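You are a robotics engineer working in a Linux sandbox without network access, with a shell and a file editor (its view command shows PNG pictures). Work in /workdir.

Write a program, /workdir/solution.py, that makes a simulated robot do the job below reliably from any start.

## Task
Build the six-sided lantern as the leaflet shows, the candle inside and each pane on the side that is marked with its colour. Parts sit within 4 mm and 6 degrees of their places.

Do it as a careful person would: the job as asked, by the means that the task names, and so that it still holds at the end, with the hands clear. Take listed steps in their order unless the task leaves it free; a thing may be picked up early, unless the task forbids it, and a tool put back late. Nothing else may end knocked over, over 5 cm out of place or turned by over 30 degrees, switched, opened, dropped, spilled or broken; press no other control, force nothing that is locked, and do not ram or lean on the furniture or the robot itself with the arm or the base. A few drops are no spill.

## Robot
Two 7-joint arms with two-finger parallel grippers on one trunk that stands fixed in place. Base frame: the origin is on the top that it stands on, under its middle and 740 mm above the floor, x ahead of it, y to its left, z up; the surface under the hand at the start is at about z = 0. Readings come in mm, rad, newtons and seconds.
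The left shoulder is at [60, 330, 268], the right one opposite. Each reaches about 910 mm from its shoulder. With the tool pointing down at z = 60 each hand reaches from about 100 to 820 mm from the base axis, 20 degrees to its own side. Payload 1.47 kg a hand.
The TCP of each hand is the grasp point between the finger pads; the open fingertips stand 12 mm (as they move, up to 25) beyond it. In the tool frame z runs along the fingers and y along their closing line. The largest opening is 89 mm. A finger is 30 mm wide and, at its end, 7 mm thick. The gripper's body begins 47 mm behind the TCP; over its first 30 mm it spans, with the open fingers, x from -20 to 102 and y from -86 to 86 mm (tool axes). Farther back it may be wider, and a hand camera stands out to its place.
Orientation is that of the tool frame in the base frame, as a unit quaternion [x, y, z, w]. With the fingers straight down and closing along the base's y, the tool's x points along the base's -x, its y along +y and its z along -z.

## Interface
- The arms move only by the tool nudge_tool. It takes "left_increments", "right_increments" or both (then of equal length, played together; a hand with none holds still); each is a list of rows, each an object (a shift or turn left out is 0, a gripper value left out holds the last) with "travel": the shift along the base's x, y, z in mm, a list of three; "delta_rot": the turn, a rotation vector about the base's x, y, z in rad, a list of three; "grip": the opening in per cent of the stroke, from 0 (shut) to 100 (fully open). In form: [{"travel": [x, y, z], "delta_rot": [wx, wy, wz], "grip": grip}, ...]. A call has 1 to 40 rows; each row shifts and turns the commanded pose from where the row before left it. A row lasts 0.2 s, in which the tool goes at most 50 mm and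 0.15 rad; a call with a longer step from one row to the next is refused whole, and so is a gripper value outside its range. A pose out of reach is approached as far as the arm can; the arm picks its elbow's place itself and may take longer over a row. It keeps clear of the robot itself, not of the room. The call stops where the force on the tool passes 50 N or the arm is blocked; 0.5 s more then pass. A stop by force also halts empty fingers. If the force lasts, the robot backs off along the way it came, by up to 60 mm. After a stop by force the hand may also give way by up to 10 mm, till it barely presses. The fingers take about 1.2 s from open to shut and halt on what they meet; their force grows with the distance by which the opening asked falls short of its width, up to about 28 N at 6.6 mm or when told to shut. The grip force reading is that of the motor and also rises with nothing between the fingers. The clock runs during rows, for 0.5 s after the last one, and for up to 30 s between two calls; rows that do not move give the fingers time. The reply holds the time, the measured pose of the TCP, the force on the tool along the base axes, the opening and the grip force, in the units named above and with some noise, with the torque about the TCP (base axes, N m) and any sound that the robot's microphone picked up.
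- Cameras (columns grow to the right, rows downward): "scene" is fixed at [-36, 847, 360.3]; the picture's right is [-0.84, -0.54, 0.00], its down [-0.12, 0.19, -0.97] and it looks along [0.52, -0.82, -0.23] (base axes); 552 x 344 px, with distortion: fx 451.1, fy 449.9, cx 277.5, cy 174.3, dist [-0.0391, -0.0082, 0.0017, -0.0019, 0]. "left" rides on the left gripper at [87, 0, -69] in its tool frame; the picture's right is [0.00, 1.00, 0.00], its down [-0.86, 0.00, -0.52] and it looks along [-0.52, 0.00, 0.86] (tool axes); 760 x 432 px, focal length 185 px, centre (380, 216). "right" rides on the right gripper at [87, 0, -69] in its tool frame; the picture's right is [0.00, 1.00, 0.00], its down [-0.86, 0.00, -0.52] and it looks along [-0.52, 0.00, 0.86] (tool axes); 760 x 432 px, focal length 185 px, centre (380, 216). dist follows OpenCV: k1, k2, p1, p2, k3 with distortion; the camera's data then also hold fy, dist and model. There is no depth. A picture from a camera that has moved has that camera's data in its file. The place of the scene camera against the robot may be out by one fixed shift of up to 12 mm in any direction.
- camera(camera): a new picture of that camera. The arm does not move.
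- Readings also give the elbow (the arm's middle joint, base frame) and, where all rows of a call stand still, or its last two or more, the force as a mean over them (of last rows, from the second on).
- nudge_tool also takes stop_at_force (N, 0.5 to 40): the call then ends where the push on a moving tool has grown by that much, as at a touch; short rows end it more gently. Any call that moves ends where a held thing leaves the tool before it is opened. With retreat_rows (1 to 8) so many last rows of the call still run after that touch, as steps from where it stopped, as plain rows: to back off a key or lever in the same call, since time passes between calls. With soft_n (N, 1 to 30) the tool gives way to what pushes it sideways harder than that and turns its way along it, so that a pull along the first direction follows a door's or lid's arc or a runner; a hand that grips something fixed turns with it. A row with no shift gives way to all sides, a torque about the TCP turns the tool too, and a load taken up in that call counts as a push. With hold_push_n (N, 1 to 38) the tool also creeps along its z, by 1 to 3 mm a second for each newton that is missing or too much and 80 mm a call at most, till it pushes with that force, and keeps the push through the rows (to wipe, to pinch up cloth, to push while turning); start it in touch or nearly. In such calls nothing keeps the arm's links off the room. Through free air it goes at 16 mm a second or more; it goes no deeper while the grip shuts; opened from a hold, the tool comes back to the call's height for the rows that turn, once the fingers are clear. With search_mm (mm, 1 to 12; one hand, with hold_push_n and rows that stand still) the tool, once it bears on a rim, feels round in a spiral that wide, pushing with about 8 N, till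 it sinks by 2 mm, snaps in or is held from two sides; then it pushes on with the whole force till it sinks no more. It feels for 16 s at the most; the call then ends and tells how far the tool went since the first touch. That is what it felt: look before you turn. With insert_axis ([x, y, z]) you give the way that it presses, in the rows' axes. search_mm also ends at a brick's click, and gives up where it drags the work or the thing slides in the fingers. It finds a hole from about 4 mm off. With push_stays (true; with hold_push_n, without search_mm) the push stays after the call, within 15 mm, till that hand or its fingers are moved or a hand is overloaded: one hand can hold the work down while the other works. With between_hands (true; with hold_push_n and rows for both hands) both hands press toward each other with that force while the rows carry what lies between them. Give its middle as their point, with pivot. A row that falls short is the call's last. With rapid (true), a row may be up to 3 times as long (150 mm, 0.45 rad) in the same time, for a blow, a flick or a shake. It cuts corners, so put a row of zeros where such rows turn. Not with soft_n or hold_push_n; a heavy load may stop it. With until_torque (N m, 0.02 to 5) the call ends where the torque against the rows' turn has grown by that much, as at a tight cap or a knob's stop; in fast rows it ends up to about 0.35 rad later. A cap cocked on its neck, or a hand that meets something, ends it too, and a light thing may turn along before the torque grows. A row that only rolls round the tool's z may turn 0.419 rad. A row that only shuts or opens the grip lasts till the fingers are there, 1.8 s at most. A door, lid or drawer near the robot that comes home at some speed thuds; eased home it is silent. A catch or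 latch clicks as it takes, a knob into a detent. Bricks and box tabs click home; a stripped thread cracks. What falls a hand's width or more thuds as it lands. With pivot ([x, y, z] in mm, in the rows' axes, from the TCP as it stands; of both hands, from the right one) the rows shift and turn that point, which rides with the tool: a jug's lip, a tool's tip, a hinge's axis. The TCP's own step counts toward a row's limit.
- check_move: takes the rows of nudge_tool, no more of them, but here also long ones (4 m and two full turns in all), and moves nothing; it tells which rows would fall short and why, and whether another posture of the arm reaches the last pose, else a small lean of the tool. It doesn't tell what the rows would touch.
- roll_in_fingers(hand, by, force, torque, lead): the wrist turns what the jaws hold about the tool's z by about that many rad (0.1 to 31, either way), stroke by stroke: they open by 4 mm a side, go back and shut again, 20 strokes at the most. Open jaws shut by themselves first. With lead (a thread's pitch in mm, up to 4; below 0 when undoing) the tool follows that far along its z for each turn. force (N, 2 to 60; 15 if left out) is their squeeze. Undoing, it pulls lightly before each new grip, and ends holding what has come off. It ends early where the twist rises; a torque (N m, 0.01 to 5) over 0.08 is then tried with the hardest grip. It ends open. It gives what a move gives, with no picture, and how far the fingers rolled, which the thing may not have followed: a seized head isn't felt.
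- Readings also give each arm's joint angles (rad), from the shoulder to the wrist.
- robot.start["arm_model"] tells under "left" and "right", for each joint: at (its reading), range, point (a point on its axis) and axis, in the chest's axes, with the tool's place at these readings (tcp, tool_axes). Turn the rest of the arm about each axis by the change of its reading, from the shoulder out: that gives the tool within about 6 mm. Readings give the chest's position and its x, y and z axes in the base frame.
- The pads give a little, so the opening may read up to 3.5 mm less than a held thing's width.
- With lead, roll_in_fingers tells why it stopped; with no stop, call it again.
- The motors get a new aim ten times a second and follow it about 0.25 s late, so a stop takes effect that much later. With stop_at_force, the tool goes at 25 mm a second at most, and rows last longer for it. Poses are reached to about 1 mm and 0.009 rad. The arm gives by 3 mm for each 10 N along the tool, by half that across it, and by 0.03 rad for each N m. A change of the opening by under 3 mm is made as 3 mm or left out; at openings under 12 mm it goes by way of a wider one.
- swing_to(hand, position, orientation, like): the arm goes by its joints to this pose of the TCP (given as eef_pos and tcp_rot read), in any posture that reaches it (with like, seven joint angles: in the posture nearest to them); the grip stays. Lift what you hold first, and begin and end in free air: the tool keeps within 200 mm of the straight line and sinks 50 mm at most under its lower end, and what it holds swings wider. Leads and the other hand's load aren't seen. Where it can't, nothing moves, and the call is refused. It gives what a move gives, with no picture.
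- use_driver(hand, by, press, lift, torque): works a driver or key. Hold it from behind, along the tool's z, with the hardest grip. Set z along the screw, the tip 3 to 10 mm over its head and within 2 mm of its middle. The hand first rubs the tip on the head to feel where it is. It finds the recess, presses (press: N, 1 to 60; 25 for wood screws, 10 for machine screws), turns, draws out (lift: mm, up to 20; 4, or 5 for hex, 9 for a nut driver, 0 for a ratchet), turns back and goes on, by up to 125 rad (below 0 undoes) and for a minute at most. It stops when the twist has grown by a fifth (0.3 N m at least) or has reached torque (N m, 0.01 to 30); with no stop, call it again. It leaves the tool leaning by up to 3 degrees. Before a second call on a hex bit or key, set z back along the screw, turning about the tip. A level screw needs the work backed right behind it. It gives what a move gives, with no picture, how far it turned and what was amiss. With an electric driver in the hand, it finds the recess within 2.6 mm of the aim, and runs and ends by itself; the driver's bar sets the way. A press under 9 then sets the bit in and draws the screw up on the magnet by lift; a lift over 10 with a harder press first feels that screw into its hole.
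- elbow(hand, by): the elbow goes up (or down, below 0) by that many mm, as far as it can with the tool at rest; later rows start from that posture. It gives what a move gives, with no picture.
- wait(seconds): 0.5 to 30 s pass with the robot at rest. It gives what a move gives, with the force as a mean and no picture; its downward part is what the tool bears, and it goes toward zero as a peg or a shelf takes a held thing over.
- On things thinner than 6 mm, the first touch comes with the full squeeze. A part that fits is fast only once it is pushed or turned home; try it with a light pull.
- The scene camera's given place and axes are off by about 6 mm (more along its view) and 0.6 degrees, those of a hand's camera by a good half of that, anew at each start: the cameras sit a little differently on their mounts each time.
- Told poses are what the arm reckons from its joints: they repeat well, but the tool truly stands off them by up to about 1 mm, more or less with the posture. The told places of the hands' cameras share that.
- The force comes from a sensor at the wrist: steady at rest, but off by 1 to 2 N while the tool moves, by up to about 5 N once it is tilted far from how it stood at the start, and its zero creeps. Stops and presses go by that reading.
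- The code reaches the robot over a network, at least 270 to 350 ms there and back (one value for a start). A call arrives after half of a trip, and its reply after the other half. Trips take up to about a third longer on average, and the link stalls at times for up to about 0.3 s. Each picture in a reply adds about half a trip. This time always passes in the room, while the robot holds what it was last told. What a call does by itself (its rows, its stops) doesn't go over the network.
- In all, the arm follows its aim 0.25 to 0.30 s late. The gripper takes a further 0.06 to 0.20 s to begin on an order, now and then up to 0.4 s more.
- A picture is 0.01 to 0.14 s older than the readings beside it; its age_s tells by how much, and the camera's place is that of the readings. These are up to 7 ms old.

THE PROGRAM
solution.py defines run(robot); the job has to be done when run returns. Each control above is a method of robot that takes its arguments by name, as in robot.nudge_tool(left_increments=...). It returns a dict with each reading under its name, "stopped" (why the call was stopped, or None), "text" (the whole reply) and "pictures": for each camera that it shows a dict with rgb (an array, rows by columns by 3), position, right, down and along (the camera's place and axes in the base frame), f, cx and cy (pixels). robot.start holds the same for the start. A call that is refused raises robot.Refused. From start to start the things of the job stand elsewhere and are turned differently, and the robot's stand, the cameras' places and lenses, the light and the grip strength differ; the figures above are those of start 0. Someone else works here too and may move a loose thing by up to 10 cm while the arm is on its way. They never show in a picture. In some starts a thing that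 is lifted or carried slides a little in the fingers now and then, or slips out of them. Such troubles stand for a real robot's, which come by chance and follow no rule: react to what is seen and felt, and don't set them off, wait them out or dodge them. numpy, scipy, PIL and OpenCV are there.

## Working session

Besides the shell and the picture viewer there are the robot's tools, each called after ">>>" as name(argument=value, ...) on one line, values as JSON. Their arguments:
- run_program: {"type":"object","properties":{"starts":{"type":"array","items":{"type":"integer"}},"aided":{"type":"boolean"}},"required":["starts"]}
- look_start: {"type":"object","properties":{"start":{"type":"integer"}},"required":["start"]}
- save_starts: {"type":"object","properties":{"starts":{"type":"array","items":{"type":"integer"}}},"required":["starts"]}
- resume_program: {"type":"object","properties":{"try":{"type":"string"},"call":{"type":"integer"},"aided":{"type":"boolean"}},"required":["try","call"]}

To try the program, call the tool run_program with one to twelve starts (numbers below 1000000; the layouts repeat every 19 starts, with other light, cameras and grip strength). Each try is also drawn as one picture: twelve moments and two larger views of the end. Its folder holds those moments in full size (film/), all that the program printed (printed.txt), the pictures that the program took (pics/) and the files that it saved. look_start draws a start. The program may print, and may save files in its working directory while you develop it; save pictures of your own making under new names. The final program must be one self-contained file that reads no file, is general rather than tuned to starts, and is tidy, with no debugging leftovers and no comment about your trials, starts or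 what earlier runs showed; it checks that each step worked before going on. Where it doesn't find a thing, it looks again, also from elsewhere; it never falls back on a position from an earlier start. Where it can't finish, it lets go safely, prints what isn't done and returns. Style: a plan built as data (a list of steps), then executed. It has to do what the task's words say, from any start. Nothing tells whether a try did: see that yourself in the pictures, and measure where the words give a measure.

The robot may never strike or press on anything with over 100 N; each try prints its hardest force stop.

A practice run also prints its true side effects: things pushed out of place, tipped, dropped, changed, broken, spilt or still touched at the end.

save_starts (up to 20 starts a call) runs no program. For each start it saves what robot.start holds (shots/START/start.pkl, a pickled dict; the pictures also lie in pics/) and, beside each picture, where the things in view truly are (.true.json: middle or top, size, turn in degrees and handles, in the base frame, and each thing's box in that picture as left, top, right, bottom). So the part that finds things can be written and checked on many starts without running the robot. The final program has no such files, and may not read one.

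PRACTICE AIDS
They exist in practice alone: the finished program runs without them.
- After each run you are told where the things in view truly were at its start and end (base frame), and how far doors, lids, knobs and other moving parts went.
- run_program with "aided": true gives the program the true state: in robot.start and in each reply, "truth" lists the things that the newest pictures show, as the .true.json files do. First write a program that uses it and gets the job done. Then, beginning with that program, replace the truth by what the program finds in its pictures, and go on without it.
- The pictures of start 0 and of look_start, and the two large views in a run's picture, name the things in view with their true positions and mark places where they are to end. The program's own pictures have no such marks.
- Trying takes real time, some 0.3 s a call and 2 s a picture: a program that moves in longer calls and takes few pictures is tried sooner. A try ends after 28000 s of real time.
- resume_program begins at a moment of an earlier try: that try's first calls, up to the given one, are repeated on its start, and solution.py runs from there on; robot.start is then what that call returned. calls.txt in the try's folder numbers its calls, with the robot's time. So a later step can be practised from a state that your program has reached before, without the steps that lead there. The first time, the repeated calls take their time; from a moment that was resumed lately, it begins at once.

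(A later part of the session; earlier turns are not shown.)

View /workdir/v.png

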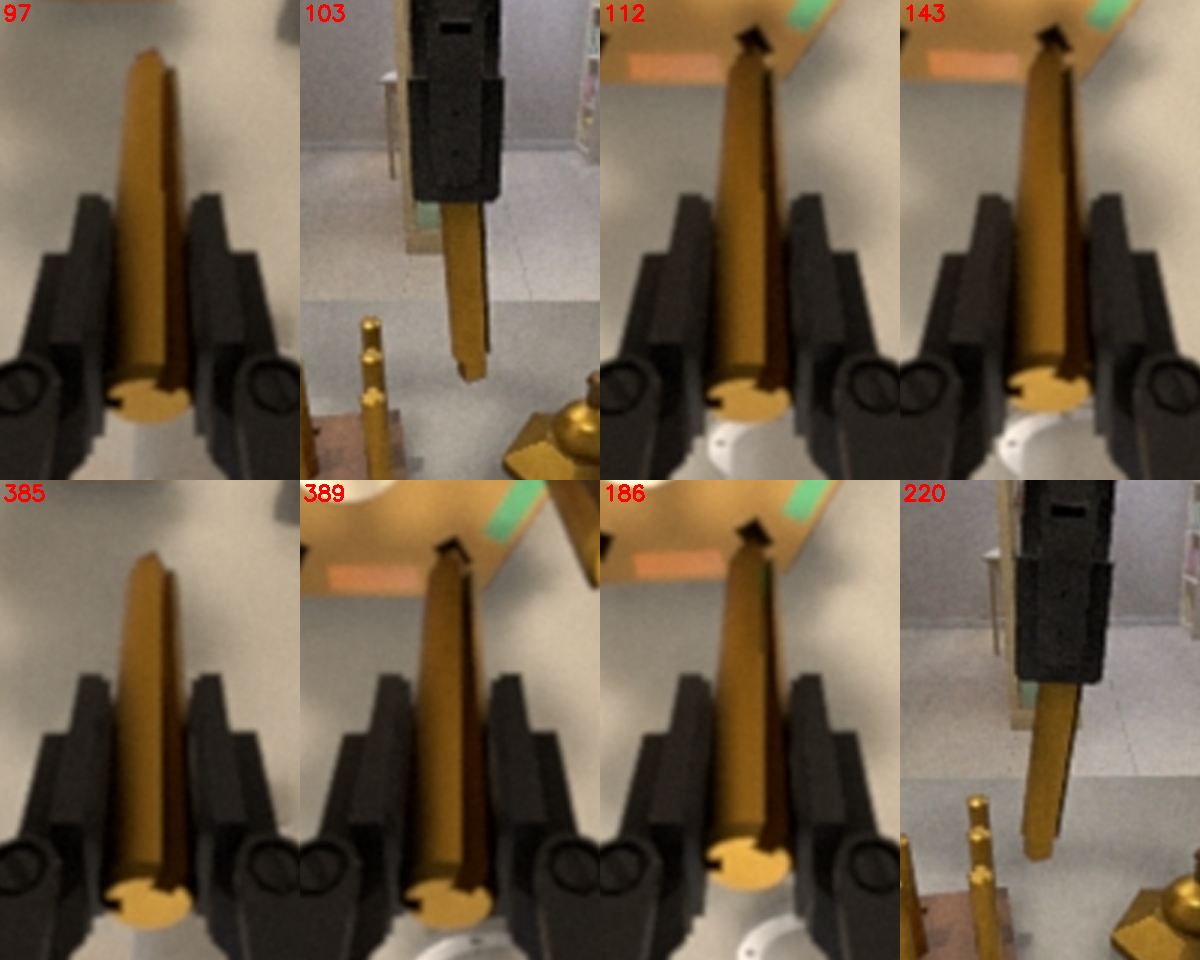

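```bash
cd /workdir && cmp solution.py sol_v33.py && echo same && wc -l solution.py && ls src && grep -n "open(\|imwrite\|pickle\|truth\|np.save\|np.load" solution.py | head
```

```text
same
1980 solution.py
a_head.py
b_shapes.py
c_vision.py
d_search.py
e_hands.py
f_world.py
g_job.py
```

```bash
cd /workdir && grep -n "^def \|^class \|    def " solution.py
```

```text
21:def place(x=0.0, y=0.0, z=0.0, yaw=0.0):
25:def twist(step):
30:def frame(axes, origin):
36:def untwist(at):
40:def inverse(at):
44:def apply(at, points):
48:def yaw_of(at):
52:def lean_of(at):
56:def wrap(angle, period=360):
60:def gap(a, b):
65:def unit(vector):
69:def ring(radius, z, corners=24):
74:def oblong(x0, x1, half_y, z):
78:def block(x, y, z):
84:class Shape:
87:    def __init__(self):
91:    def line(self, a, b, spacing=4.0):
99:    def loop(self, corners, spacing=4.0):
104:    def rod(self, radius, low, high):
108:    def slab(self, middle, half):
112:    def solid(self, *corners):
117:    def patch(self, colour, points, weight=1.0):
121:    def add(self, other, at):
131:    def corners(self):
134:    def clearance(self, points):
139:    def filling(self):
145:    def outline(self, eye):
183:def plinth_shape():
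196:def plain_post_shape():
202:def standing_post_shape():
206:def round_post_shape():
212:def post_shape():
227:def loose_pane_shape():
234:def holder_shape(half_x, half_y, top, slots, slot_x, slot_y):
245:def candle_shape():
251:def roof_shape():
268:def finger_length(opening):
273:def gripper_shape(opening):
293:class View:
296:    def __init__(self, picture, mount, opening):
307:    def camera(self):
311:    def tones(self):
314:    def pixels(self, points):
318:    def sample(self, pixels, image=None):
322:    def inside(self, pixels, border=4):
325:    def hidden(self, points, shape, margin):
338:    def shows(self, points, own, others):
343:class Probe:
347:    def __init__(self, view, shape, at, others, reach):
366:    def support(self, steps):
374:    def nearest(self, reach):
388:def snap(views, shape, starts, others, span, toll=0.0, start_toll=0.0):
397:def fit(views, shape, at, others, freedom=ON_TABLE, mount_freedom=np.zeros(6), reaches=(2.5, 1.5, 1.0, 1.0)):
419:def fit_in_turn(views, shape, at, others, freedom):
428:def fit_mount(sightings, shape):
461:class Tones:
464:    def __init__(self, view):
478:    def likeness(self, colour):
486:    def votes(self, colour, points):
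493:def likely_places(views, shape, area, yaws, count=6, cell=4.0, rim=32):
513:def colour_match(views, shape, at, others):
526:def best_views(views, shape, at, others, count=4):
528:    def extent(view):
535:def colour_votes(views, colours, points, others):
542:def two_of_each(votes):
544:    def total(order):
555:def unexplained(view, part, known):
569:def blobs(views, maps, near, cell=8.0):
583:def fill_blob(views, maps, shape, spot, aloft):
606:def end_for_end(at, length):
610:def right_way_round(views, shape, at):
628:def notch_contrast(view, at):
634:def fit_loose(views, kind, at, others, reaches=(4, 2.5, 1.5, 1, 1)):
647:def worth_of(found, views, part, others):
655:def best_nearby(found, views, part, others, trials=24):
664:def levelled(views, shape, at, others):
666:    def refit(at):
681:def turned_by_grooves(views, at, others):
692:def fit_in_hand(view, part, held, others):
716:def fit_from_two_sides(views, part, held):
741:class Trouble(Exception):
745:class NoWay(Trouble):
749:def tool_at(spot, heading, z=None):
754:def nodded(angle):
759:def heading_of(tool):
764:def raised(at, by):
768:def at_height(at, z):
772:def blend(a, b, share):
777:def straight(a, b, step=40.0, turn=7.0):
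783:def through(corners, **pace):
787:def drawn_back(at):
791:def way_out(at, height):
797:def rows_along(start, path):
803:class Arm:
806:    def __init__(self, model, chest):
813:    def links(self, joints):
823:    def solve(self, joints, goal):
836:    def sticks_out(self, joints):
843:    def follows(self, joints, path, room):
852:class Hand:
855:    def __init__(self, robot, name, readings):
866:    def read(self, what):
870:    def at(self):
873:    def aside(self, by=330):
876:    def level(self, back):
880:    def polar(self, at):
884:    def wrist(self, at):
888:    def looking_at(self, at, wrist, z):
893:    def arc(self, a, b, step=40.0, turn=7.5):
908:    def route(self, a, b, **pace):
914:    def posture(self, path, extra_room=0):
924:    def swing(self, path, joints=None):
941:    def send(self, rows, opening=None, **options):
952:    def follow(self, path, opening=None):
958:    def manages(self, path, extra_room):
961:    def travel(self, goal):
975:    def rise(self, step=40.0):
979:    def glide(self, goal, opening=None, step=25.0):
982:    def settle(self, goal, within=0.3):
992:    def shift(self, by, step, opening=None, **options):
997:    def feel(self, by, step, force, **options):
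1001:    def feel_down(self, by, step, force, **options):
1004:    def lower(self, goal, guarded):
1009:    def push_home(self, goal, depth):
1014:        def short():
1020:    def withdraw(self):
1030:    def can_follow(self, path):
1034:    def grip(self, opening):
1037:    def close_on(self, goal, out, grasp):
1053:    def holds(self):
1056:    def let_go(self):
1060:    def look(self):
1065:    def hold(self, held, seemed=None):
1070:    def has_slid(self, view, others):
1084:class Kind:
1106:def both_ways(*offsets):
1126:class Part:
1129:    def __init__(self, kind, home):
1139:    def move_to(self, thing, local=None):
1147:    def at(self):
1151:    def middle(self):
1155:    def tone(self):
1159:class Thing:
1162:    def __init__(self, name, body, period):
1168:    def shape(self, without=None):
1176:class Table:
1177:    def __init__(self):
1189:    def shape(self, without=None):
1198:    def span(self):
1203:    def overhang(self, points):
1206:    def spare(self, kind, colour=None):
1211:    def free_seats(self, step):
1220:    def search(self, views, thing, near=False, calibrated=True):
1238:    def track(self, view, thing, load):
1247:    def locate(self, views, part, guesses):
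1255:    def sits(self, views, part):
1262:    def find_seated(self, views, part, seats):
1275:    def find_stray(self, views, part, seats, least_worth):
1289:        def worth(one):
1298:    def note_stray(self, part, views, at):
1307:    def track_stray(self, view, part):
1314:    def read_grooves(self, view):
1324:    def read_colours(self, views):
1353:def grips_from_above(part):
1362:def grips_from_across(part):
1380:def whole_hand(opening):
1384:def room_for(hand_shape, tool, obstacles):
1391:def crowding(hand_shape, tool, obstacles):
1397:def kit_points(table, part):
1404:def robot_points(hands):
1410:def leaflet_points(table, at, reach):
1418:def room_points(table, part, hands):
1425:def is_blocked(hand_shape, tool, kit, solids):
1431:def grips_by_cost(table, part, seats, hands):
1467:def backed_off(part, grip, by):
1472:def ways(table, part, seats, hands, highest_cost=2500):
1488:def clear_places(table, hand, hands):
1512:def level_room(points, obstacles):
1517:def shoves(table, part, hands):
1571:class Builder:
1572:    def __init__(self, robot):
1577:    def other(self, hand):
1580:    def make_room(self, hand, path):
1587:    def bring(self, hand, path, joints=None):
1592:    def look_over(self, look_outs):
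1601:    def look_round(self, spot):
1613:    def survey(self):
1638:    def calibrate(self, hand):
1657:    def watch(self, hand, thing, wary=True):
1674:    def find_again(self, hand, thing):
1690:    def inspect(self, hand):
1706:    def approach(self, options):
1715:    def close_in(self, way):
1733:    def take(self, way):
1755:    def pass_over(self, giver, seats):
1786:    def offer(self, hand, seat, along, across, turn):
1790:        def goal():
1794:        def stand_point():
1822:    def put(self, hand, seat):
1835:    def confirm(self, hand, part):
1846:    def lay_down(self, hand):
1858:    def free_hands(self):
1875:    def look_for(self, part, seats):
1888:    def fetch(self, part, seats):
1898:    def shove(self, part):
1914:    def moves(self, part, step, turn):
1930:    def make_move(self, moves):
1943:    def advance(self, steps):
1957:    def stand_clear(self):
1966:def name_of(colour, kind):
1970:def run(robot):
```

```bash
cd /workdir && sed -n 385,460p solution.py && sed -n 688,740p solution.py && sed -n 1005,1124p solution.py
```

```text
ON_TABLE = np.array([20, 20, 0, 0, 0, 20.0])


def snap(views, shape, starts, others, span, toll=0.0, start_toll=0.0):
    """The place with the best edge support on grids round the starts, that far along and about each own axis."""
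    shares = np.stack(np.meshgrid(*(np.linspace(-1, 1, 13) if s else [0.0] for s in span)), -1).reshape(-1, 6)
    support = np.array([sum(Probe(view, shape, at, others, 16).support(shares * span) for view in views)
                        - start_toll * k for k, at in enumerate(starts)]) - toll * np.sqrt(abs(shares)).sum(1)
    start, step = np.unravel_index(support.argmax(), support.shape)
    return starts[start] @ twist(shares[step] * span)


def fit(views, shape, at, others, freedom=ON_TABLE, mount_freedom=np.zeros(6), reaches=(2.5, 1.5, 1.0, 1.0)):
    """Moves the shape, and the camera's mount if that is given freedom, till its edges lie on those in the views."""
    freedom = np.r_[freedom, mount_freedom]
    free = freedom > 0
    prior, total = np.diag(1 / freedom[free] ** 2), np.zeros(free.sum())
    for reach in reaches:
        probes = [Probe(view, shape, at, others, 2 * reach) for view in views]
        offset, found = np.hstack([probe.nearest(reach) for probe in probes])
        slopes = np.vstack([np.hstack([probe.by_place, probe.by_mount]) for probe in probes])[:, free]
        step = np.zeros(12)
        for _ in range(6):
            miss = offset - slopes @ step[free]
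            weight = found / (1 + (miss / (0.4 * reach)) ** 2)
            information = (slopes.T * weight) @ slopes + prior
            step[free] = np.linalg.solve(information, (slopes.T * weight) @ offset - prior @ total)
        total += step[free]
        at = at @ twist(step[:6])
        for view in views:
            view.mount = view.mount @ twist(step[6:])
    return Fit(at, (found * (abs(miss) < 0.8)).sum() / max(1, len(miss)), len(miss))


def fit_in_turn(views, shape, at, others, freedom):
    """Fits a shape to the first view, and checks that in the others, which may show it a few mm away."""
    fits = [fit(views[:1], shape, at, others, 20 * freedom, reaches=(4, 2.5, 1.5, 1, 1))]
    for view in views[1:]:
        fits.append(fit([view], shape, snap([view], shape, [fits[0].at], others, 5 * freedom), others, 4 * freedom))
    count = sum(found.count for found in fits)
    return Fit(fits[0].at, sum(found.share * found.count for found in fits) / max(1, count), count)


def fit_mount(sightings, shape):
    """Finds a camera's mount from its views of a shape on the table, each with the place where it seemed to be."""
    views = [view for view, _ in sightings]
    effects = np.vstack([np.hstack([np.eye(3, 2), -view.camera[:3, :3]]) for view in views])
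    x, y, *shift = np.linalg.lstsq(effects, np.hstack([at[:3, 3] for _, at in sightings]), rcond=None)[0]
    for view in views:
        view.mount = view.mount @ place(*shift)
    at = place(x, y, 0, yaw_of(sightings[-1][1]))
    return fit(views, shape, at, Shape(), ON_TABLE, np.array([3, 3, 3, 0.6, 0.6, 0.6]), (4, 2.5, 1.5, 1, 1))


# ---------------------------------------------------------------- colours

# Ranges of log(red / green), log(green / blue) and log(green), each taken against the table's, and perhaps of
# log(green) against its surroundings.
TONES = {
    "table": [(-0.08, 0.07), (-0.1, 0.12), (-9, 0.16)],
    "cream": [(-0.15, 0.08), (-0.08, 0.25), (0.16, 9)],
    "pale": [(-0.15, 0.12), (-0.08, 0.33), (-9, 9), (0.12, 9)],
    "wood": [(0.08, 0.38), (0.02, 0.33), (-9, -0.2)],
    "warm": [(0.09, 0.36), (0.3, 0.72), (-9, 9)],
    "brass": [(0.08, 0.6), (0.55, 9), (-9, 9)],
    "green": [(-9, -0.06), (0.1, 9), (-9, 9)],
    "blue": [(-9, 0.1), (-9, -0.14), (-9, 9)],
    "orange": [(0.34, 9), (0.05, 9), (-9, 9)],
    "peach": [(0.12, 0.5), (0.2, 0.8), (-0.03, 9)],
}
COLOURS = ("blue", "green", "orange")
MARK_TONES = ("blue", "green", "peach")
BLENDS = {"glass": COLOURS, "mark": MARK_TONES}
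WORK_AREA = np.array([(40.0, -520.0), (640.0, 660.0)])




# ---------------------------------------------------------------- a part in the fingers

def fit_in_hand(view, part, held, others):
    """The part's place in the tool frame if it has slid straight down or twisted, or None if it is not seen there."""
    shape, up = Shape().add(part.kind.shape, held), (view.tool @ held)[:3, 2]
    if part.colour:
        slides = np.arange(-34, 6, 0.5)
        strip = apply(view.tool @ held, block(np.arange(-24.5, 25), [0], [PANE_HEIGHT]))
        strip = strip[np.argsort(np.linalg.norm(strip - view.camera[:3, 3], axis=1))]
        line = np.vstack([strip, strip + strip[-1] - strip[0]]) + slides[:, None, None] * up
        likeness = view.tones.likeness(part.colour)
        votes = np.max([view.sample(view.pixels(line + y * view.tool[:3, 1]), likeness) for y in (-1, 0, 1)], 0)
        merit = votes[:, :len(strip)].mean(1) - votes[:, len(strip):].mean(1)
        if merit.max() < 0.3:
            return None
        at = frame(view.tool[:3, :3], view.tool[:3, 3] + slides[merit.argmax()] * up)
        found = fit([view], shape, at, others, np.array([0, 1, 0, 0.3, 0, 0]), reaches=(1.5, 1, 1))
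    else:
        twists = part.kind.name == "roof" or wrap(15 * round(heading_of(inverse(held)) / 15)) in GROOVE_IN_SIGHT
        starts = [frame(view.tool[:3, :3], view.tool[:3, 3] + slide * up) for slide in range(0, -33, -4)]
        at = snap([view], shape, starts, others, [0, 1.5, 2, 0, 0, 0], start_toll=0.4)
        at = snap([view], shape, [at], others, [0, 0, 1.5, 0, 3 * (part.kind.name != "candle"), 9 * twists], toll=3)
        found = fit([view], shape, at, others, np.array([0.5, 1, 3, 0.3, 0.3, 3 * twists]), reaches=(1.5, 1, 1))
    return inverse(view.tool) @ found.at @ held if found.share > 0.45 else None


def fit_from_two_sides(views, part, held):
    """The part's place in the tool frame of the first view, after any slide or swivel between the pads, or None."""
    tool, fingers, down = views[0].tool, views[0].gripper, -held[:3, 2]
    shape, starts = Shape().add(part.kind.rough, held), [tool]
    for swivels, aside in product(np.array_split(np.arange(-45, 46, 3), 5), (0, -16, 16)):
        slides = [by * down + np.cross([0, aside, 0], down) for by in range(-6, 37, 6)]
        trials = [tool @ twist([*slide, 0, swivel, 0]) for slide in slides for swivel in swivels]
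        starts.append(snap(views, shape, trials, fingers, [8, 0, 4, 0, 0, 0]))
    fits = [fit_loose(views, part.kind, at @ held, fingers, reaches=(2.5, 1.5, 1, 1)) for at in starts]
    found = max(fits, key=lambda found: found.share)
    return inverse(tool) @ found.at if found.share > 0.55 else None


# ---------------------------------------------------------------- moving

TOOL_DOWN = np.diag([-1.0, 1.0, -1.0, 1.0])
STROKE = 89.0
TRAVEL_HEIGHT = 280.0
MEETING = np.array([420.0, 0.0, 250.0])         # where the hands show and pass things to each other
LEAFLET_FOOT = 480.0        # the leaflet stands at least this far ahead, and leans back from there
TRUNK_ROOM = 150.0          # the least distance of an elbow from the trunk's axis
ELBOW_ROOM = 130.0          # what stands beside the robot is unknown, so the elbows stay this close or as they began
EXTRA_ROOMS = {0: 0, 60: 200, 300: 1500}        # how much farther out they may go if need be, and the cost of that


        """Comes down to the goal, feeling its way over the last stretch; tells whether it got there untouched."""
        self.glide(raised(goal, np.clip(self.at[2, 3] - goal[2, 3], 0, guarded)))
        return not self.feel_down(self.at[2, 3] - goal[2, 3], 5, 5)

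    def push_home(self, goal, depth):
        """Pushes the part down into a seat that deep, yielding sideways at its mouth.

        Returns how far it stays short of the goal, or None if it meets nothing.
        """
        def short():
            return self.at[2, 3] - goal[2, 3]
        touched = (self.feel_down(short() - max(depth - 20, -7), 1.5, 10, soft_n=1)
                   or self.feel_down(short() - 8, 4, 8) or self.feel_down(short() + 7, 1.5, 8))
        return short() if touched else None

    def withdraw(self):
        """Takes a level hand back from the meeting place and aside."""
        if lean_of(self.at) > 70:
            self.glide(self.level(130))
            path = self.arc(self.at, self.aside())
            if self.manages(path, 0):
                self.follow(path)
            else:
                self.swing(path[-1:])

    def can_follow(self, path):
        reply = self.robot.check_move(**{f"{self.name}_increments": rows_along(self.at, path)})
        return f"{self.name} hand would fall short" not in reply

    def grip(self, opening):
        self.send([{}], opening)

    def close_on(self, goal, out, grasp):
        """Feels its way in to a grip and closes, or else backs out. Across a part it first finds what that lies on."""
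        growth, self.grasp = finger_length(grasp.width) - finger_length(grasp.opening), grasp
        touched = self.feel(goal[:3, 3] - self.at[:3, 3] - (growth + 5) * grasp.across * out, 5 - 2 * grasp.across, 5)
        if not touched or grasp.across and (self.at[:3, 3] - goal[:3, 3]) @ out < 4:
            if grasp.across:
                self.shift(growth * out, 3)
            else:
                self.settle(goal)
            self.grip(0)
            if self.holds():
                return True
            self.grip(grasp.opening)
        self.shift(60 * out, 10)
        return False

    def holds(self):
        return abs(self.read("opening") - self.grasp.width) < min(4, self.grasp.width / 2)

    def let_go(self):
        self.part.left_at, self.part = self.at, None
        self.grip(self.grasp.opening)

    def look(self):
        view = View(self.robot.camera(camera=self.name)["pictures"][self.name], self.mount, self.read("opening"))
        self.offset = view.tool[:3, 3] - self.read("eef_pos")
        return view

    def hold(self, held, seemed=None):
        """Notes the part's place in the tool frame, and where the hand's own camera then makes it out to be."""
        self.known = self.held = held
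        self.seemed = held if seemed is None else seemed

    def has_slid(self, view, others):
        """Whether the part has moved in the fingers by more than their own camera can follow."""
        if not self.holds():
            raise Trouble("it slipped out of the fingers")
        seems = fit_in_hand(view, self.part, self.known, others)
        if seems is None or np.linalg.norm(seems[:3, 3] - self.seemed[:3, 3]) > 4:
            return True
        self.held = seems @ inverse(self.seemed) @ self.known
        return False


# ---------------------------------------------------------------- what stands on the table

@dataclass
class Kind:
    name: str
    shape: Shape            # as it is seen from close by
    standing: Shape         # as it is seen on a plinth or holder
    rough: Shape            # as it is seen when it may lie anyhow
    tone: str
    rolls: bool
    period: int             # the turn after which it is the same again
    grip: float             # the TCP's height above its foot
    width: float            # what the jaws close on
    opening: float          # the jaws' gap on the way in
    turns: dict             # the headings that the hand may have against it, each with its cost
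    tries: list             # the shifts along and across the hand, and the turns, with which it is offered to its seat
    lying_grips: range      # how far from its foot it may be picked up when it lies
    low_grip: float         # up to where such a grip leaves room for the other hand


ANY_TURN = dict.fromkeys(range(0, 360, 15), 0)
GROOVE_IN_SIGHT = {30: 0, 60: 0, 90: 40, -30: 0, -60: 0, -90: 40}       # at a right angle the jaws may twist a post
POST_TURNS = {**GROOVE_IN_SIGHT, **dict.fromkeys((0, 120, 150, 180, -150, -120), 60)}


def both_ways(*offsets):
    return [(0, 0, 0)] + [tuple(sign * value for value in offset) for offset in offsets for sign in (1, -1)]


SHIFTS = both_ways((1.2, 0, 0), (0, 1.2, 0), (2.5, 0, 0), (0, 2.5, 0), (4, 0, 0))
TWISTS = both_ways((0, 0, 4), (2.5, 0, 0), (0, 0, 8), (2.5, 0, 4), (2.5, 0, -4), (0, 0, 12), (0, 2, 0), (5, 0, 0))
KINDS = {kind.name: kind for kind in (
    Kind("candle", CANDLE, CANDLE, CANDLE, "pale", rolls=True, period=45, grip=42, width=38, opening=62,
         turns=ANY_TURN, tries=SHIFTS, lying_grips=range(0, 45, 11), low_grip=0),
    Kind("post", POST, standing_post_shape(), round_post_shape(), "brass", rolls=True, period=360, grip=107, width=18,
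         opening=36, turns=POST_TURNS, tries=TWISTS, lying_grips=range(11, 122, 11), low_grip=55),
    Kind("pane", PANE, loose_pane_shape(), PANE, "glass", rolls=False, period=180, grip=90, width=4, opening=22,
         turns={0: 0, 180: 0}, tries=SHIFTS, lying_grips=range(10, 99, 11), low_grip=43),
    Kind("roof", ROOF, ROOF, ROOF, "brass", rolls=False, period=60, grip=95, width=20.4, opening=45,
         turns=ANY_TURN, tries=SHIFTS, lying_grips=range(0), low_grip=0))}

# A place for a part on a thing, and how far the part sinks into it.
Seat = namedtuple("Seat", "thing local depth")
```

```bash
cd /workdir && sed -n 1655,1980p solution.py
```

```text
        raise Trouble(f"the {hand.name} camera gives no clear view of the plinth")

    def watch(self, hand, thing, wary=True):
        """Takes a look that brings the held part's place and the thing's up to date, and tells whether all is well.

        If either has moved much, the hand leaves its place to find out how.
        """
        view = hand.look()
        if hand.part and hand.has_slid(view, self.table.shape()) and wary:
            self.inspect(hand)
            return False
        load = Shape().add(hand.part.kind.shape, hand.held) if hand.part else Shape()
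        if thing and not self.table.track(view, thing, load):
            self.find_again(hand, thing)
            return False
        if not hand.part:
            self.table.read_grooves(view)
        return True

    def find_again(self, hand, thing):
        """Looks for a thing that is no longer where it was, from above and from both sides."""
        hand.rise()
        above, views = hand.at, []
        for aside in (0, 110, -110):
            try:
                hand.travel(place(y=hand.side * aside) @ above)
            except Trouble:
                continue
            views.append(hand.look())
            found = self.table.search(views, thing, near=True)
            if found:
                thing.at = found.at
                return
        raise Trouble(f"the {thing.name} is out of sight")

    def inspect(self, hand):
        """Shows the held part to the other hand's camera, which sees from the side how it sits between the pads."""
        other, part = self.other(hand), hand.part
        spot = MEETING + [0, hand.side * 55, 60]
        hand.travel(place(*spot, 180 - heading_of(hand.at)) @ frame(hand.at[:3, :3], np.zeros(3)))
        path = [other.aside()] + other.arc(other.aside(), other.level(130))
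        other.swing(path)
        other.follow(path)
        views = [hand.look(), other.look()]
        other.withdraw()
        if not hand.holds():
            raise Trouble("it slipped out of the fingers")
        held = fit_from_two_sides(views, part, inverse(hand.grasp.tool))
        if held is not None:
            hand.hold(held, fit_in_hand(views[0], part, held, self.table.shape()))

    def approach(self, options):
        """Brings a hand to the beginning of the first of these ways that is open, and returns that way."""
        for way in islice(options, 20):
            with suppress(Trouble):
                self.bring(way.hand, way.path, way.joints)
                if way.hand.can_follow(way.path):
                    return way
        raise NoWay("no hand gets at it")

    def close_in(self, way):
        """Goes to the part and closes on it, unless a closer look calls for another way; tells whether it did."""
        hand, part, grip, planned = way.hand, way.part, way.grip, way.part.at
        for back in (max(200 - (planned @ grip.tool)[2, 3], 75) if lean_of(planned) < 15 else 75, 50):
            hand.glide(backed_off(part, grip, back), grip.opening)
            if part.thing is not self.table.ground:
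                if not self.watch(hand, part.thing):
                    return False
            elif not self.table.track_stray(hand.look(), part):
                raise Trouble("it is not where it was seen")
            if abs(untwist(inverse(planned) @ part.at)).max() > 15:
                hand.rise()
                return False
        hand.settle(backed_off(part, grip, 45), within=1.0)
        if not hand.close_on(backed_off(part, grip, 0), part.at[:3, :3] @ grip.out, grip):
            raise Trouble("the fingers did not get hold of it")
        return True

    def take(self, way):
        """Picks the part up, out of the other hand if that has it; tells whether it did."""
        hand, part, grip = way.hand, way.part, way.grip
        try:
            if not self.close_in(way):
                return False
        except Trouble:
            part.missed_at.append(backed_off(part, grip, 0))
            raise
        miss, out = (inverse(hand.at) @ backed_off(part, grip, 0))[:3, 3], part.at[:3, :3] @ grip.out
        hand.part, part.in_doubt, part.searches = part, True, 0
        hand.hold(place(miss[0], 0, miss[2]) @ inverse(grip.tool))
        part.move_to(None)
        if self.other(hand).part:
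            self.other(hand).let_go()
            self.other(hand).withdraw()
        stopped = hand.shift(25 * out, 5)
        if stopped:
            raise Trouble(stopped)
        hand.rise(step=15)
        return True

    def pass_over(self, giver, seats):
        """Holds a part upright that was picked up lying, and takes it by its top with the other hand.

        Returns the way on: to one of the seats if that is easy, or else back to the part's holder.
        """
        taker, part, table = self.other(giver), giver.part, self.table
        self.make_room(giver, [giver.level(0)])
        giver.travel(giver.level(130))
        giver.glide(giver.level(0))
        spot, views = giver.at @ giver.held, [giver.look()]
        looks = [place(y=taker.side * aside) @ taker.looking_at(spot, wrist, MEETING[2] + 190)
                 for wrist, aside in PASSING_LOOKS]
        self.bring(taker, looks)
        for look in looks:
            taker.follow(taker.arc(taker.at, look))
            views.append(taker.look())
        held = fit_from_two_sides(views, part, giver.held) if giver.holds() else None
        if held is None:
            raise Trouble("it is not seen in the fingers")
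        giver.hold(held)
        at, table.ground.body = views[0].tool @ held, views[0].gripper
        with suppress(NoWay):
            table.note_stray(part, views, end_for_end(at, PANE_HEIGHT) if part.colour and at[2, 2] < 0 else at)
            for _ in range(3):
                options = chain(ways(table, part, seats, self.hands, 700), ways(table, part, [part.home], self.hands))
                way = self.approach(way for way in options if way.seat)
                if self.take(way):
                    table.ground.body = Shape()
                    return way
        raise Trouble("the other hand cannot take it")

    def offer(self, hand, seat, along, across, turn):
        """One try to push the held part into its seat, a little off the place that is seen; tells if it went in."""
        hides_seat = hand.part.kind.name == "roof"

        def goal():
            at = seat.thing.at @ seat.local @ place(yaw=turn) @ inverse(hand.held)
            return frame(np.eye(3), place(yaw=heading_of(at))[:3, :2] @ [along, across]) @ at

        def stand_point():
            radius = hand.polar(goal())[0]
            about_shoulder = place(*hand.shoulder, yaw=hand.side * np.degrees(120 * hides_seat / radius))
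            return at_height(about_shoulder @ inverse(place(*hand.shoulder)) @ goal(), TRAVEL_HEIGHT)

        for wary in (True, True, False, False):
            hand.travel(stand_point())
            if not self.watch(hand, seat.thing, wary):
                continue
            hand.travel(at_height(goal(), TRAVEL_HEIGHT))
            if not hand.lower(raised(goal(), seat.depth + 10), 25):
                self.inspect(hand)
            elif self.watch(hand, None if hides_seat else seat.thing, wary):
                break
        else:
            raise Trouble("it cannot be lined up with its place")
        hand.settle(raised(goal(), seat.depth + 10))
        near_enough = np.clip(seat.depth / 3, 4, 7)
        short = hand.push_home(goal(), seat.depth)
        if short is not None and near_enough < short < seat.depth - 5:
            short = hand.push_home(goal(), seat.depth)
        if not hand.holds():
            raise Trouble("it slipped out of the fingers")
        if short is not None and short < near_enough:
            return True
        hand.shift([0, 0, max(10, goal()[2, 3] + seat.depth + 10 - hand.at[2, 3])], 4)
        return False

    def put(self, hand, seat):
        """Puts the held part into a seat and lets go of it."""
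        part = hand.part
        for count, offset in enumerate(2 * part.kind.tries[:1] + part.kind.tries):
            if count % 5 == 2:
                self.inspect(hand)
            if self.offer(hand, seat, *offset):
                hand.let_go()
                part.move_to(seat.thing, seat.local)
                hand.shift([0, 0, 60], 10)
                return
        raise Trouble("it does not go into its place")

    def confirm(self, hand, part):
        """Looks at a part that has been let go of, from up to three sides, till it is seen to sit in its place."""
        spot, heading, inward = hand.at[:3, 3], heading_of(hand.at), -np.sign(hand.wrist(hand.at))
        for turn in (60, 100, 140):
            hand.travel(tool_at(spot, heading + inward * turn))
            view = hand.look()
            if self.table.track(view, part.thing, Shape()) and self.table.sits([view], part):
                part.fitted = True
                return
        raise Trouble("it is not seen to sit in its place")

    def lay_down(self, hand):
        """Sets the held part down on the table where it has most room."""
        for goal in islice(clear_places(self.table, hand, self.hands), 0, 100, 10):
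            with suppress(Trouble):
                self.make_room(hand, [goal])
                hand.travel(raised(goal, 50))
                hand.part.laid_at.append(goal)
                break
        if hand.holds():
            hand.feel_down(hand.at[2, 3], 4, 4)
        hand.let_go()

    def free_hands(self):
        """Leaves both hands empty, upright and above the kit. A held part goes back to its holder if it can."""
        self.table.ground.body = Shape()
        for hand in sorted(self.hands, key=lambda hand: hand.part is not None):
            if hand.part:
                hand.part.move_to(None)
            if hand.part and hand.holds() and not hand.grasp.across:
                with suppress(Trouble):
                    self.make_room(hand, [hand.part.home.thing.at])
                    self.put(hand, hand.part.home)
            if hand.part and hand.holds():
                self.lay_down(hand)
            elif hand.part:
                hand.let_go()
            hand.withdraw()
            hand.rise(step=15)

    def look_for(self, part, seats):
        """Finds out where a part is after a mishap: back in its holder, in one of its seats, or astray."""
        self.free_hands()
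        spot = part.left_at = part.middle if part.thing else part.left_at
        seats = [part.home] + [seat for seat in seats if gap(spot, seat.thing.at @ seat.local) < 40]
        views = self.look_round(spot)
        if not (views and self.table.find_seated(views, part, seats)):
            for look_outs, least_worth in zip(LOOK_OUTS, (1.0, 0.9, 0.8)):
                views += [view for _, view in self.look_over(look_outs)]
                if self.table.find_seated(views, part, seats) or self.table.find_stray(views, part, seats, least_worth):
                    break
        part.in_doubt, part.searches = False, part.searches + 1

    def fetch(self, part, seats):
        """Takes a part to one of the seats, or at least out of a tight spot."""
        way = self.approach(ways(self.table, part, seats, self.hands))
        if self.take(way):
            way = self.pass_over(way.hand, seats) if way.grip.purpose == "pass" else way
            if way.seat:
                self.put(way.hand, way.seat)
            if part.thing is self.table.plinth:
                self.confirm(way.hand, part)

    def shove(self, part):
        """Shoves a stray part gently with shut fingers to where it has more room."""
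        way = self.approach(shoves(self.table, part, self.hands))
        hand, start, end = way.hand, way.path[1], way.path[-2]
        part.in_doubt, part.searches = True, 0
        part.missed_at.append(start)
        hand.glide(at_height(start, 170), opening=0)
        hand.settle(at_height(start, 165), within=1.0)
        if hand.feel_down(hand.at[2, 3] - start[2, 3] + 3, 4, 4):
            hand.shift([0, 0, 1], 1)
        if hand.at[2, 3] > start[2, 3] + 8:
            raise Trouble("the fingers do not get down beside it")
        along = end[:3, 3] - start[:3, 3]
        hand.feel(along, 4, 4)
        hand.shift(-6 * unit(along), 3)

    def moves(self, part, step, turn):
        """Yields what may be done next with a part, each with its rank.

        The steps take their turns, but a part gone astray comes first. If it is hemmed in on its holder, the others
        there do. It is shoved if there is no grip for it, or if grips keep failing.
        """
        seats, astray = self.table.free_seats(step), part.thing is self.table.ground
        if part.in_doubt or part.searches < 3 and (astray or not part.thing):
            yield (-1 if part.in_doubt else 4,), part, partial(self.look_for, part, seats)
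        if part.thing:
            nearness = min(hand.polar(part.at)[0] for hand in self.hands)
            yield (0 if astray else 2, turn, part.failures, nearness), part, partial(self.fetch, part, seats)
        if astray and part.kind.lying_grips:
            hemmed_in, often_missed = gap(part.middle, part.home.thing.at) < 80, len(part.missed_at) % 3 == 2
            yield (3 if hemmed_in else -0.5 if often_missed else 1,), part, partial(self.shove, part)

    def make_move(self, moves):
        """Makes the best of the moves for which there is a way, and returns the part that it concerned."""
        for _, part, act in sorted(moves, key=lambda move: move[0]):
            try:
                act()
            except NoWay:
                continue
            except Trouble as trouble:
                print(f"{name_of(part.colour, part.kind.name)}: {trouble}")
                part.in_doubt = True
            return part
        raise Trouble("no hand gets at the next part")

    def advance(self, steps):
        """Works at these steps till one is done, and returns it."""
        step_of = {part: step for step in steps[::-1] for part in self.table.spare(step.kind, step.colour)}
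        deadline = self.readings["time_s"] + PATIENCE
        for _ in range(MOVES):
            part = self.make_move(move for part, step in step_of.items()
                                  for move in self.moves(part, step, steps.index(step)))
            if part.fitted:
                return step_of[part]
            if self.readings["time_s"] > deadline:
                break
            part.failures += 1
        raise Trouble(f"no {steps[0].kind} can be got into its place")

    def stand_clear(self):
        """Lets go of what is still held, and takes both hands up and aside."""
        for act in (self.free_hands, *(partial(hand.swing, [hand.aside()]) for hand in self.hands)):
            try:
                act()
            except (Trouble, self.hands[0].robot.Refused) as trouble:
                print(trouble)


def name_of(colour, kind):
    return f"{colour} {kind}" if colour else kind


def run(robot):
    builder, to_do = Builder(robot), list(PLAN)
    try:
        builder.survey()
        while to_do:
            to_do.remove(builder.advance([step for step in to_do if step.kind == to_do[0].kind]))
    except (Trouble, robot.Refused) as trouble:
        print(f"Stopped: {trouble}.")
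    builder.stand_clear()
    left = ", ".join(name_of(step.colour, step.kind) for step in to_do)
    print(f"Not done: {left}." if to_do else "The lantern is built.")
```

```bash
cd /workdir && cat runs/053_start106/printed.txt | head -80; cat t69.py; cat trace.py; cat replay.py; cat spy.py | head -120
```

```text
post: the left arm did not get there (stopped in row 17 (left hand): the held thing left the tool; the commanded pose is now the measured one)
The lantern is built.
exec(open('replay.py').read())
A=pics(53,106); T=calibrated(A); V={v.n:v for v in A}
for v in A[17:]:
    if v.hand=='left' and v.n>90: v.gripper=Shape().add(gripper_shape(17),v.tool)
part=T.spare('post')[0]
holder=-82
turn=wrap(heading_of(V[82].tool)-holder); print('turn vs holder',turn)
seat=min((T.plinth.at@s for s in SOCKETS),key=lambda a:gap(a,V[97].tool)); turn=wrap(heading_of(V[97].tool)-yaw_of(seat)); print('turn vs seat',turn)
held0=inverse(tool_at([0,0,107],30*round(turn/30)))
known=held0
for n in (97,102,108,112,123,127,132,138,143,153,159,163,176,186,196,210,219,229,243,257):
    v=V[n]
    if n+1 in V and V[n+1].hand=='right':
        known=fit_from_two_sides([v,V[n+1]],part,held0); print('   two sides',untwist(inverse(held0)@known).round(1))
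    s=fit_in_hand(v,part,known,Shape())
    print(n,'z %.0f'%v.tool[2,3],'heading vs seat %.1f lean %.1f'%(wrap(heading_of(v.tool)-yaw_of(seat)),lean_of(v.tool)),None if s is None else untwist(inverse(held0)@s).round(1))
ims=[]
for n in (97,103,112,143,385,389,186,220):
    v=V[n]; a=V[n-1] if v.hand=='right' else v; k=3
    m=cv2.resize(v.rgb[...,::-1],None,fx=k,fy=k,interpolation=cv2.INTER_CUBIC)
    m=crop(v,m,[a.tool[:3,3]+a.tool[:3,2]*(45 if v.hand=='right' else 25)],k,(300,480)); cv2.putText(m,str(n),(3,20),0,0.7,(0,0,255),2); ims.append(m)
tile(ims,4)
# where the hand was at each picture:  RUN START
exec(open('dev.py').read())
run,s=map(int,sys.argv[1:3]); out=[]
for f in sorted(glob.glob(f'runs/{run:03d}_start{s}/pics/*.json')):
    if 'scene' in f: continue
    j=json.load(open(f)); j['rgb']=np.zeros((1,1,3)); t=View(j,np.eye(4),20).tool
    out.append('%s%s %.0f,%.0f,%.0f'%(os.path.basename(f)[:3],os.path.basename(f)[4],*t[:3,3])+('L' if lean_of(t)>70 else ''))
print(' | '.join(out[14:]))
# offline survey from a plain run's pictures
exec(open('dev.py').read())
from PIL import Image
def pics(run,s,limit=999):
    out=[]
    for f in sorted(glob.glob(f'/workdir/runs/{run:03d}_start{s}/pics/*.png')):
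        if 'scene' in f or os.path.basename(f).startswith('000'): continue
        j=json.load(open(f[:-4]+'.json')); j['rgb']=np.array(Image.open(f).convert('RGB'))
        v=View(j,np.eye(4),88.8); v.hand=f[:-4].split('_')[-1]; v.n=int(os.path.basename(f)[:3]); out.append(v)
        if len(out)>=limit: break
    return out
def calibrated(V):
    T=Table(); T.plinth.at=at_height(T.search(V[:4],T.plinth,calibrated=False).at,0)
    for group in (V[4:8],V[8:12]):
        S=[]
        for v in group:
            f=T.search([v],T.plinth,near=True,calibrated=False)
            if f: T.plinth.at=at_height(f.at,0); S.append((v,f.at))
        f=fit_mount(S,T.plinth.body); T.plinth.at=f.at; m=S[0][0].mount
        for v in V:
            if v.hand==group[0].hand: v.mount=m
    return T


# ======== development wrapper
import pickle,builtins,time,inspect,traceback
def log(*a):
    with open('log.txt','a') as f: builtins.print(*a,file=f)
def print(*a): log('PRINT',SPY.n,*a); builtins.print(f'[{SPY.n}]',*(str(x)[:170] for x in a))
def ps(at): return 'None' if at is None else '%.1f %.1f %.1f y%.1f l%.1f'%(*at[:3,3],yaw_of(at),lean_of(at))
def callers(): return '<'.join(f.function for f in inspect.stack(0)[2:9] if f.function not in('call','w','look','<genexpr>','<listcomp>','run','run0','carry_out','ap','advance','make_move','send','<module>'))
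class Spy:
    def __init__(s,robot): s.r=robot; s.start=robot.start; s.Refused=robot.Refused; s.n=0; s.last=robot.start; s.truth=None; s.B=None
    def __getattr__(s,name):
        def call(**kw):
            try: r=getattr(s.r,name)(**kw)
            except s.Refused as e: log('   REFUSED',name,callers(),str(e)[:300],{k:np.round(v,2) for k,v in kw.items() if k in('position','like')}); raise
            s.n+=1
            if name=='camera':
                hn=kw['camera']; h=s.B.hands[hn=='right']; T=s.B.table; s.truth=r.get('truth')
                state=dict(things=[t.at for t in T.things],parts=[(p.kind.name,p.colour,p.thing and (T.things+[T.ground]).index(p.thing),p.local,p.fitted) for p in T.parts],marks=T.marks,part=h.part and T.parts.index(h.part),as_taken=h.known,held=h.held)
                pickle.dump(dict(p=dict(r['pictures'][hn]),hand=hn,read={k:v for k,v in s.last.items() if k not in('pictures','text','truth')},truth=r.get('truth'),tag=callers(),mount=h.mount,state=state),open(f'p{s.n:03d}.pkl','wb'))
            elif name=='check_move':
                if 'fall short' in r['text']: print('CHECK',r['text'][:200])
            else:
                s.last=r
                if r['stopped'] and 'as was asked' not in r['stopped']: print('stopped',callers(),r['stopped'][:70],r['left_eef_pos' if 'left hand' in r['stopped'] else 'right_eef_pos'])
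                if 'out of reach' in r['text']: print('REACH',callers(),[l for l in r['text'].split('\n') if 'out of reach' in l][0][50:])
                if 'sound' in r['text'] or 'heard' in r['text']: print('SOUND',[l for l in r['text'].split('\n') if 'sound' in l or 'heard' in l])
                if 'leant' in r['text']: print('LEANT',callers())
            return r
        return call
def spy(owner,name,text):
    f=getattr(owner,name) if owner else globals()[name]
    def w(*a,**k):
        r=f(*a,**k); t=text(r,*a,**k)
        if t: log(f'[{SPY.n} {SPY.last["time_s"]:.0f}s]',t)
        return r
    setattr(owner,name,w) if owner else globals().__setitem__(name,w)
LASTFIT=[None]
spy(None,'fit',lambda r,*a,**k:LASTFIT.__setitem__(0,r))
spy(Table,'track',lambda r,T,v,th,load:(r or print('LOST',th.name,'%.2f'%LASTFIT[0].share,LASTFIT[0].count,callers())) and f'  track {th.name} {ps(th.at)} s{LASTFIT[0].share:.2f} n{LASTFIT[0].count}')
spy(Table,'search',lambda r,T,v,th,**k:f'search {th.name} {k} {r and ps(r.at)} {r and round(r.share,2)}')
spy(Table,'locate',lambda r,T,v,p,g:f'  locate {p.kind.name} {untwist(inverse(g[0])@r.at).round(1)} s{r.share:.2f} n{r.count}')
spy(Builder,'calibrate',lambda r,B,h:f'calib {h.name} {untwist(h.mount).round(2)} s{LASTFIT[0].share:.2f}')
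ap0=Builder.approach
def ap(B,o):
    try: r=ap0(B,o)
    except NoWay: print('NO WAY',o.__name__); raise
    if r.grip and r.part.thing is B.table.ground: print('WAY',r.grip.purpose,r.hand.name,'cost %.0f lean %.0f'%(r.grip.cost,lean_of(r.part.at@r.grip.tool)))
    return r
Builder.approach=ap
spy(Builder,'approach',lambda r,B,o:(f'{name_of(r.part.colour,r.part.kind.name).upper()} {r.hand.name} turn {heading_of(r.grip.tool):.0f} lean {lean_of(r.grip.tool):.0f} r {r.hand.polar(r.path[0])[0]:.0f} wrist {r.hand.wrist(r.path[0]):.0f} {r.hand.wrist(r.path[-1]):.0f} cost {r.grip.cost}' if r.grip else print('SHOVE',r.hand.name,r.path[1][:3,3].round(),r.path[-2][:3,3].round())))
spy(Hand,'swing',lambda r,h,*a:'travel' in callers() and print('REPOSTURE',h.name,callers()))
MID=dict(post=62,pane=54,candle=34,roof=51); KEY=dict(post='post',pane='pane',candle='votive',roof='roof')
def versus(part,at):
    c=apply(at,[0,0,MID[part.kind.name]]); T=[t for t in SPY.truth or [] if t['name'].endswith(KEY[part.kind.name])]
    if not T: return f'{c.round()} lean {lean_of(at):.0f} yaw {yaw_of(at):.0f}'
    t=min(T,key=lambda t:np.linalg.norm(c-t['centre']))
    return f"{c.round()} err {(c-t['centre']).round(1)} lean {lean_of(at):.1f}/{t['tilt']} yaw {yaw_of(at):.0f}/{t['yaw']:.0f}"
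spy(None,'fit_from_two_sides',lambda r,V,p,h:print('TWO SIDES',p.kind.name,'s%.2f'%LASTFIT[0].share,None if r is None else f'{untwist(inverse(h)@r).round(1)} {versus(p,V[0].tool@r)}'))
spy(Table,'track_stray',lambda r,T,v,p:f'  stray {r} s{LASTFIT[0].share:.2f} n{LASTFIT[0].count} {versus(p,p.at)}')
spy(Hand,'close_on',lambda r,h,g,o,gr:f'  close {r} opening {h.read("opening")} miss {untwist(inverse(g)@h.at).round(1)} force {h.read("ft_force")}')
spy(None,'fit_in_hand',lambda r,v,p,h,o:'  in hand '+('None' if r is None else f'{untwist(inverse(h)@r).round(1)} s{LASTFIT[0].share:.2f}'))
spy(Hand,'push_home',lambda r,h,g,d:((r is None or r>np.clip(d/3,4,7)) and print(f'JAM {h.part.kind.name} {r and round(r,1)}')) or f'  short {r and round(r,1)} miss {untwist(inverse(g)@h.at).round(1)}')
spy(Table,'sits',lambda r,T,v,p:None if r else 'NOT SITTING' if 'look_for' in callers() else print('NOT SITTING',p.kind.name))
spy(Hand,'look',lambda r,h:None)
def strays():
    out=[]
    for t in SPY.truth or []:
        if t['name'].split()[-1] in('post','pane','votive','roof') and (t['tilt']>4): out.append((t['name'],t['centre'],t['yaw'],t['tilt']))
    return out
spy(Builder,'look_for',lambda r,B,p,*a:print('FOUND',p.thing and (p.thing.name,versus(p,p.at)),'' if p.thing else strays()))
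run0=globals().get("run0",run)
def run(robot):
    global SPY
    np.set_printoptions(precision=2,suppress=True,linewidth=200)
    SPY=Spy(robot); init=Builder.__init__
    def w(B,r): init(B,r); SPY.B=B
    Builder.__init__=w
    try: run0(SPY)
    finally: Builder.__init__=init
    builtins.print('time',SPY.last['time_s'],'cpu %.0f'%time.process_time())
```

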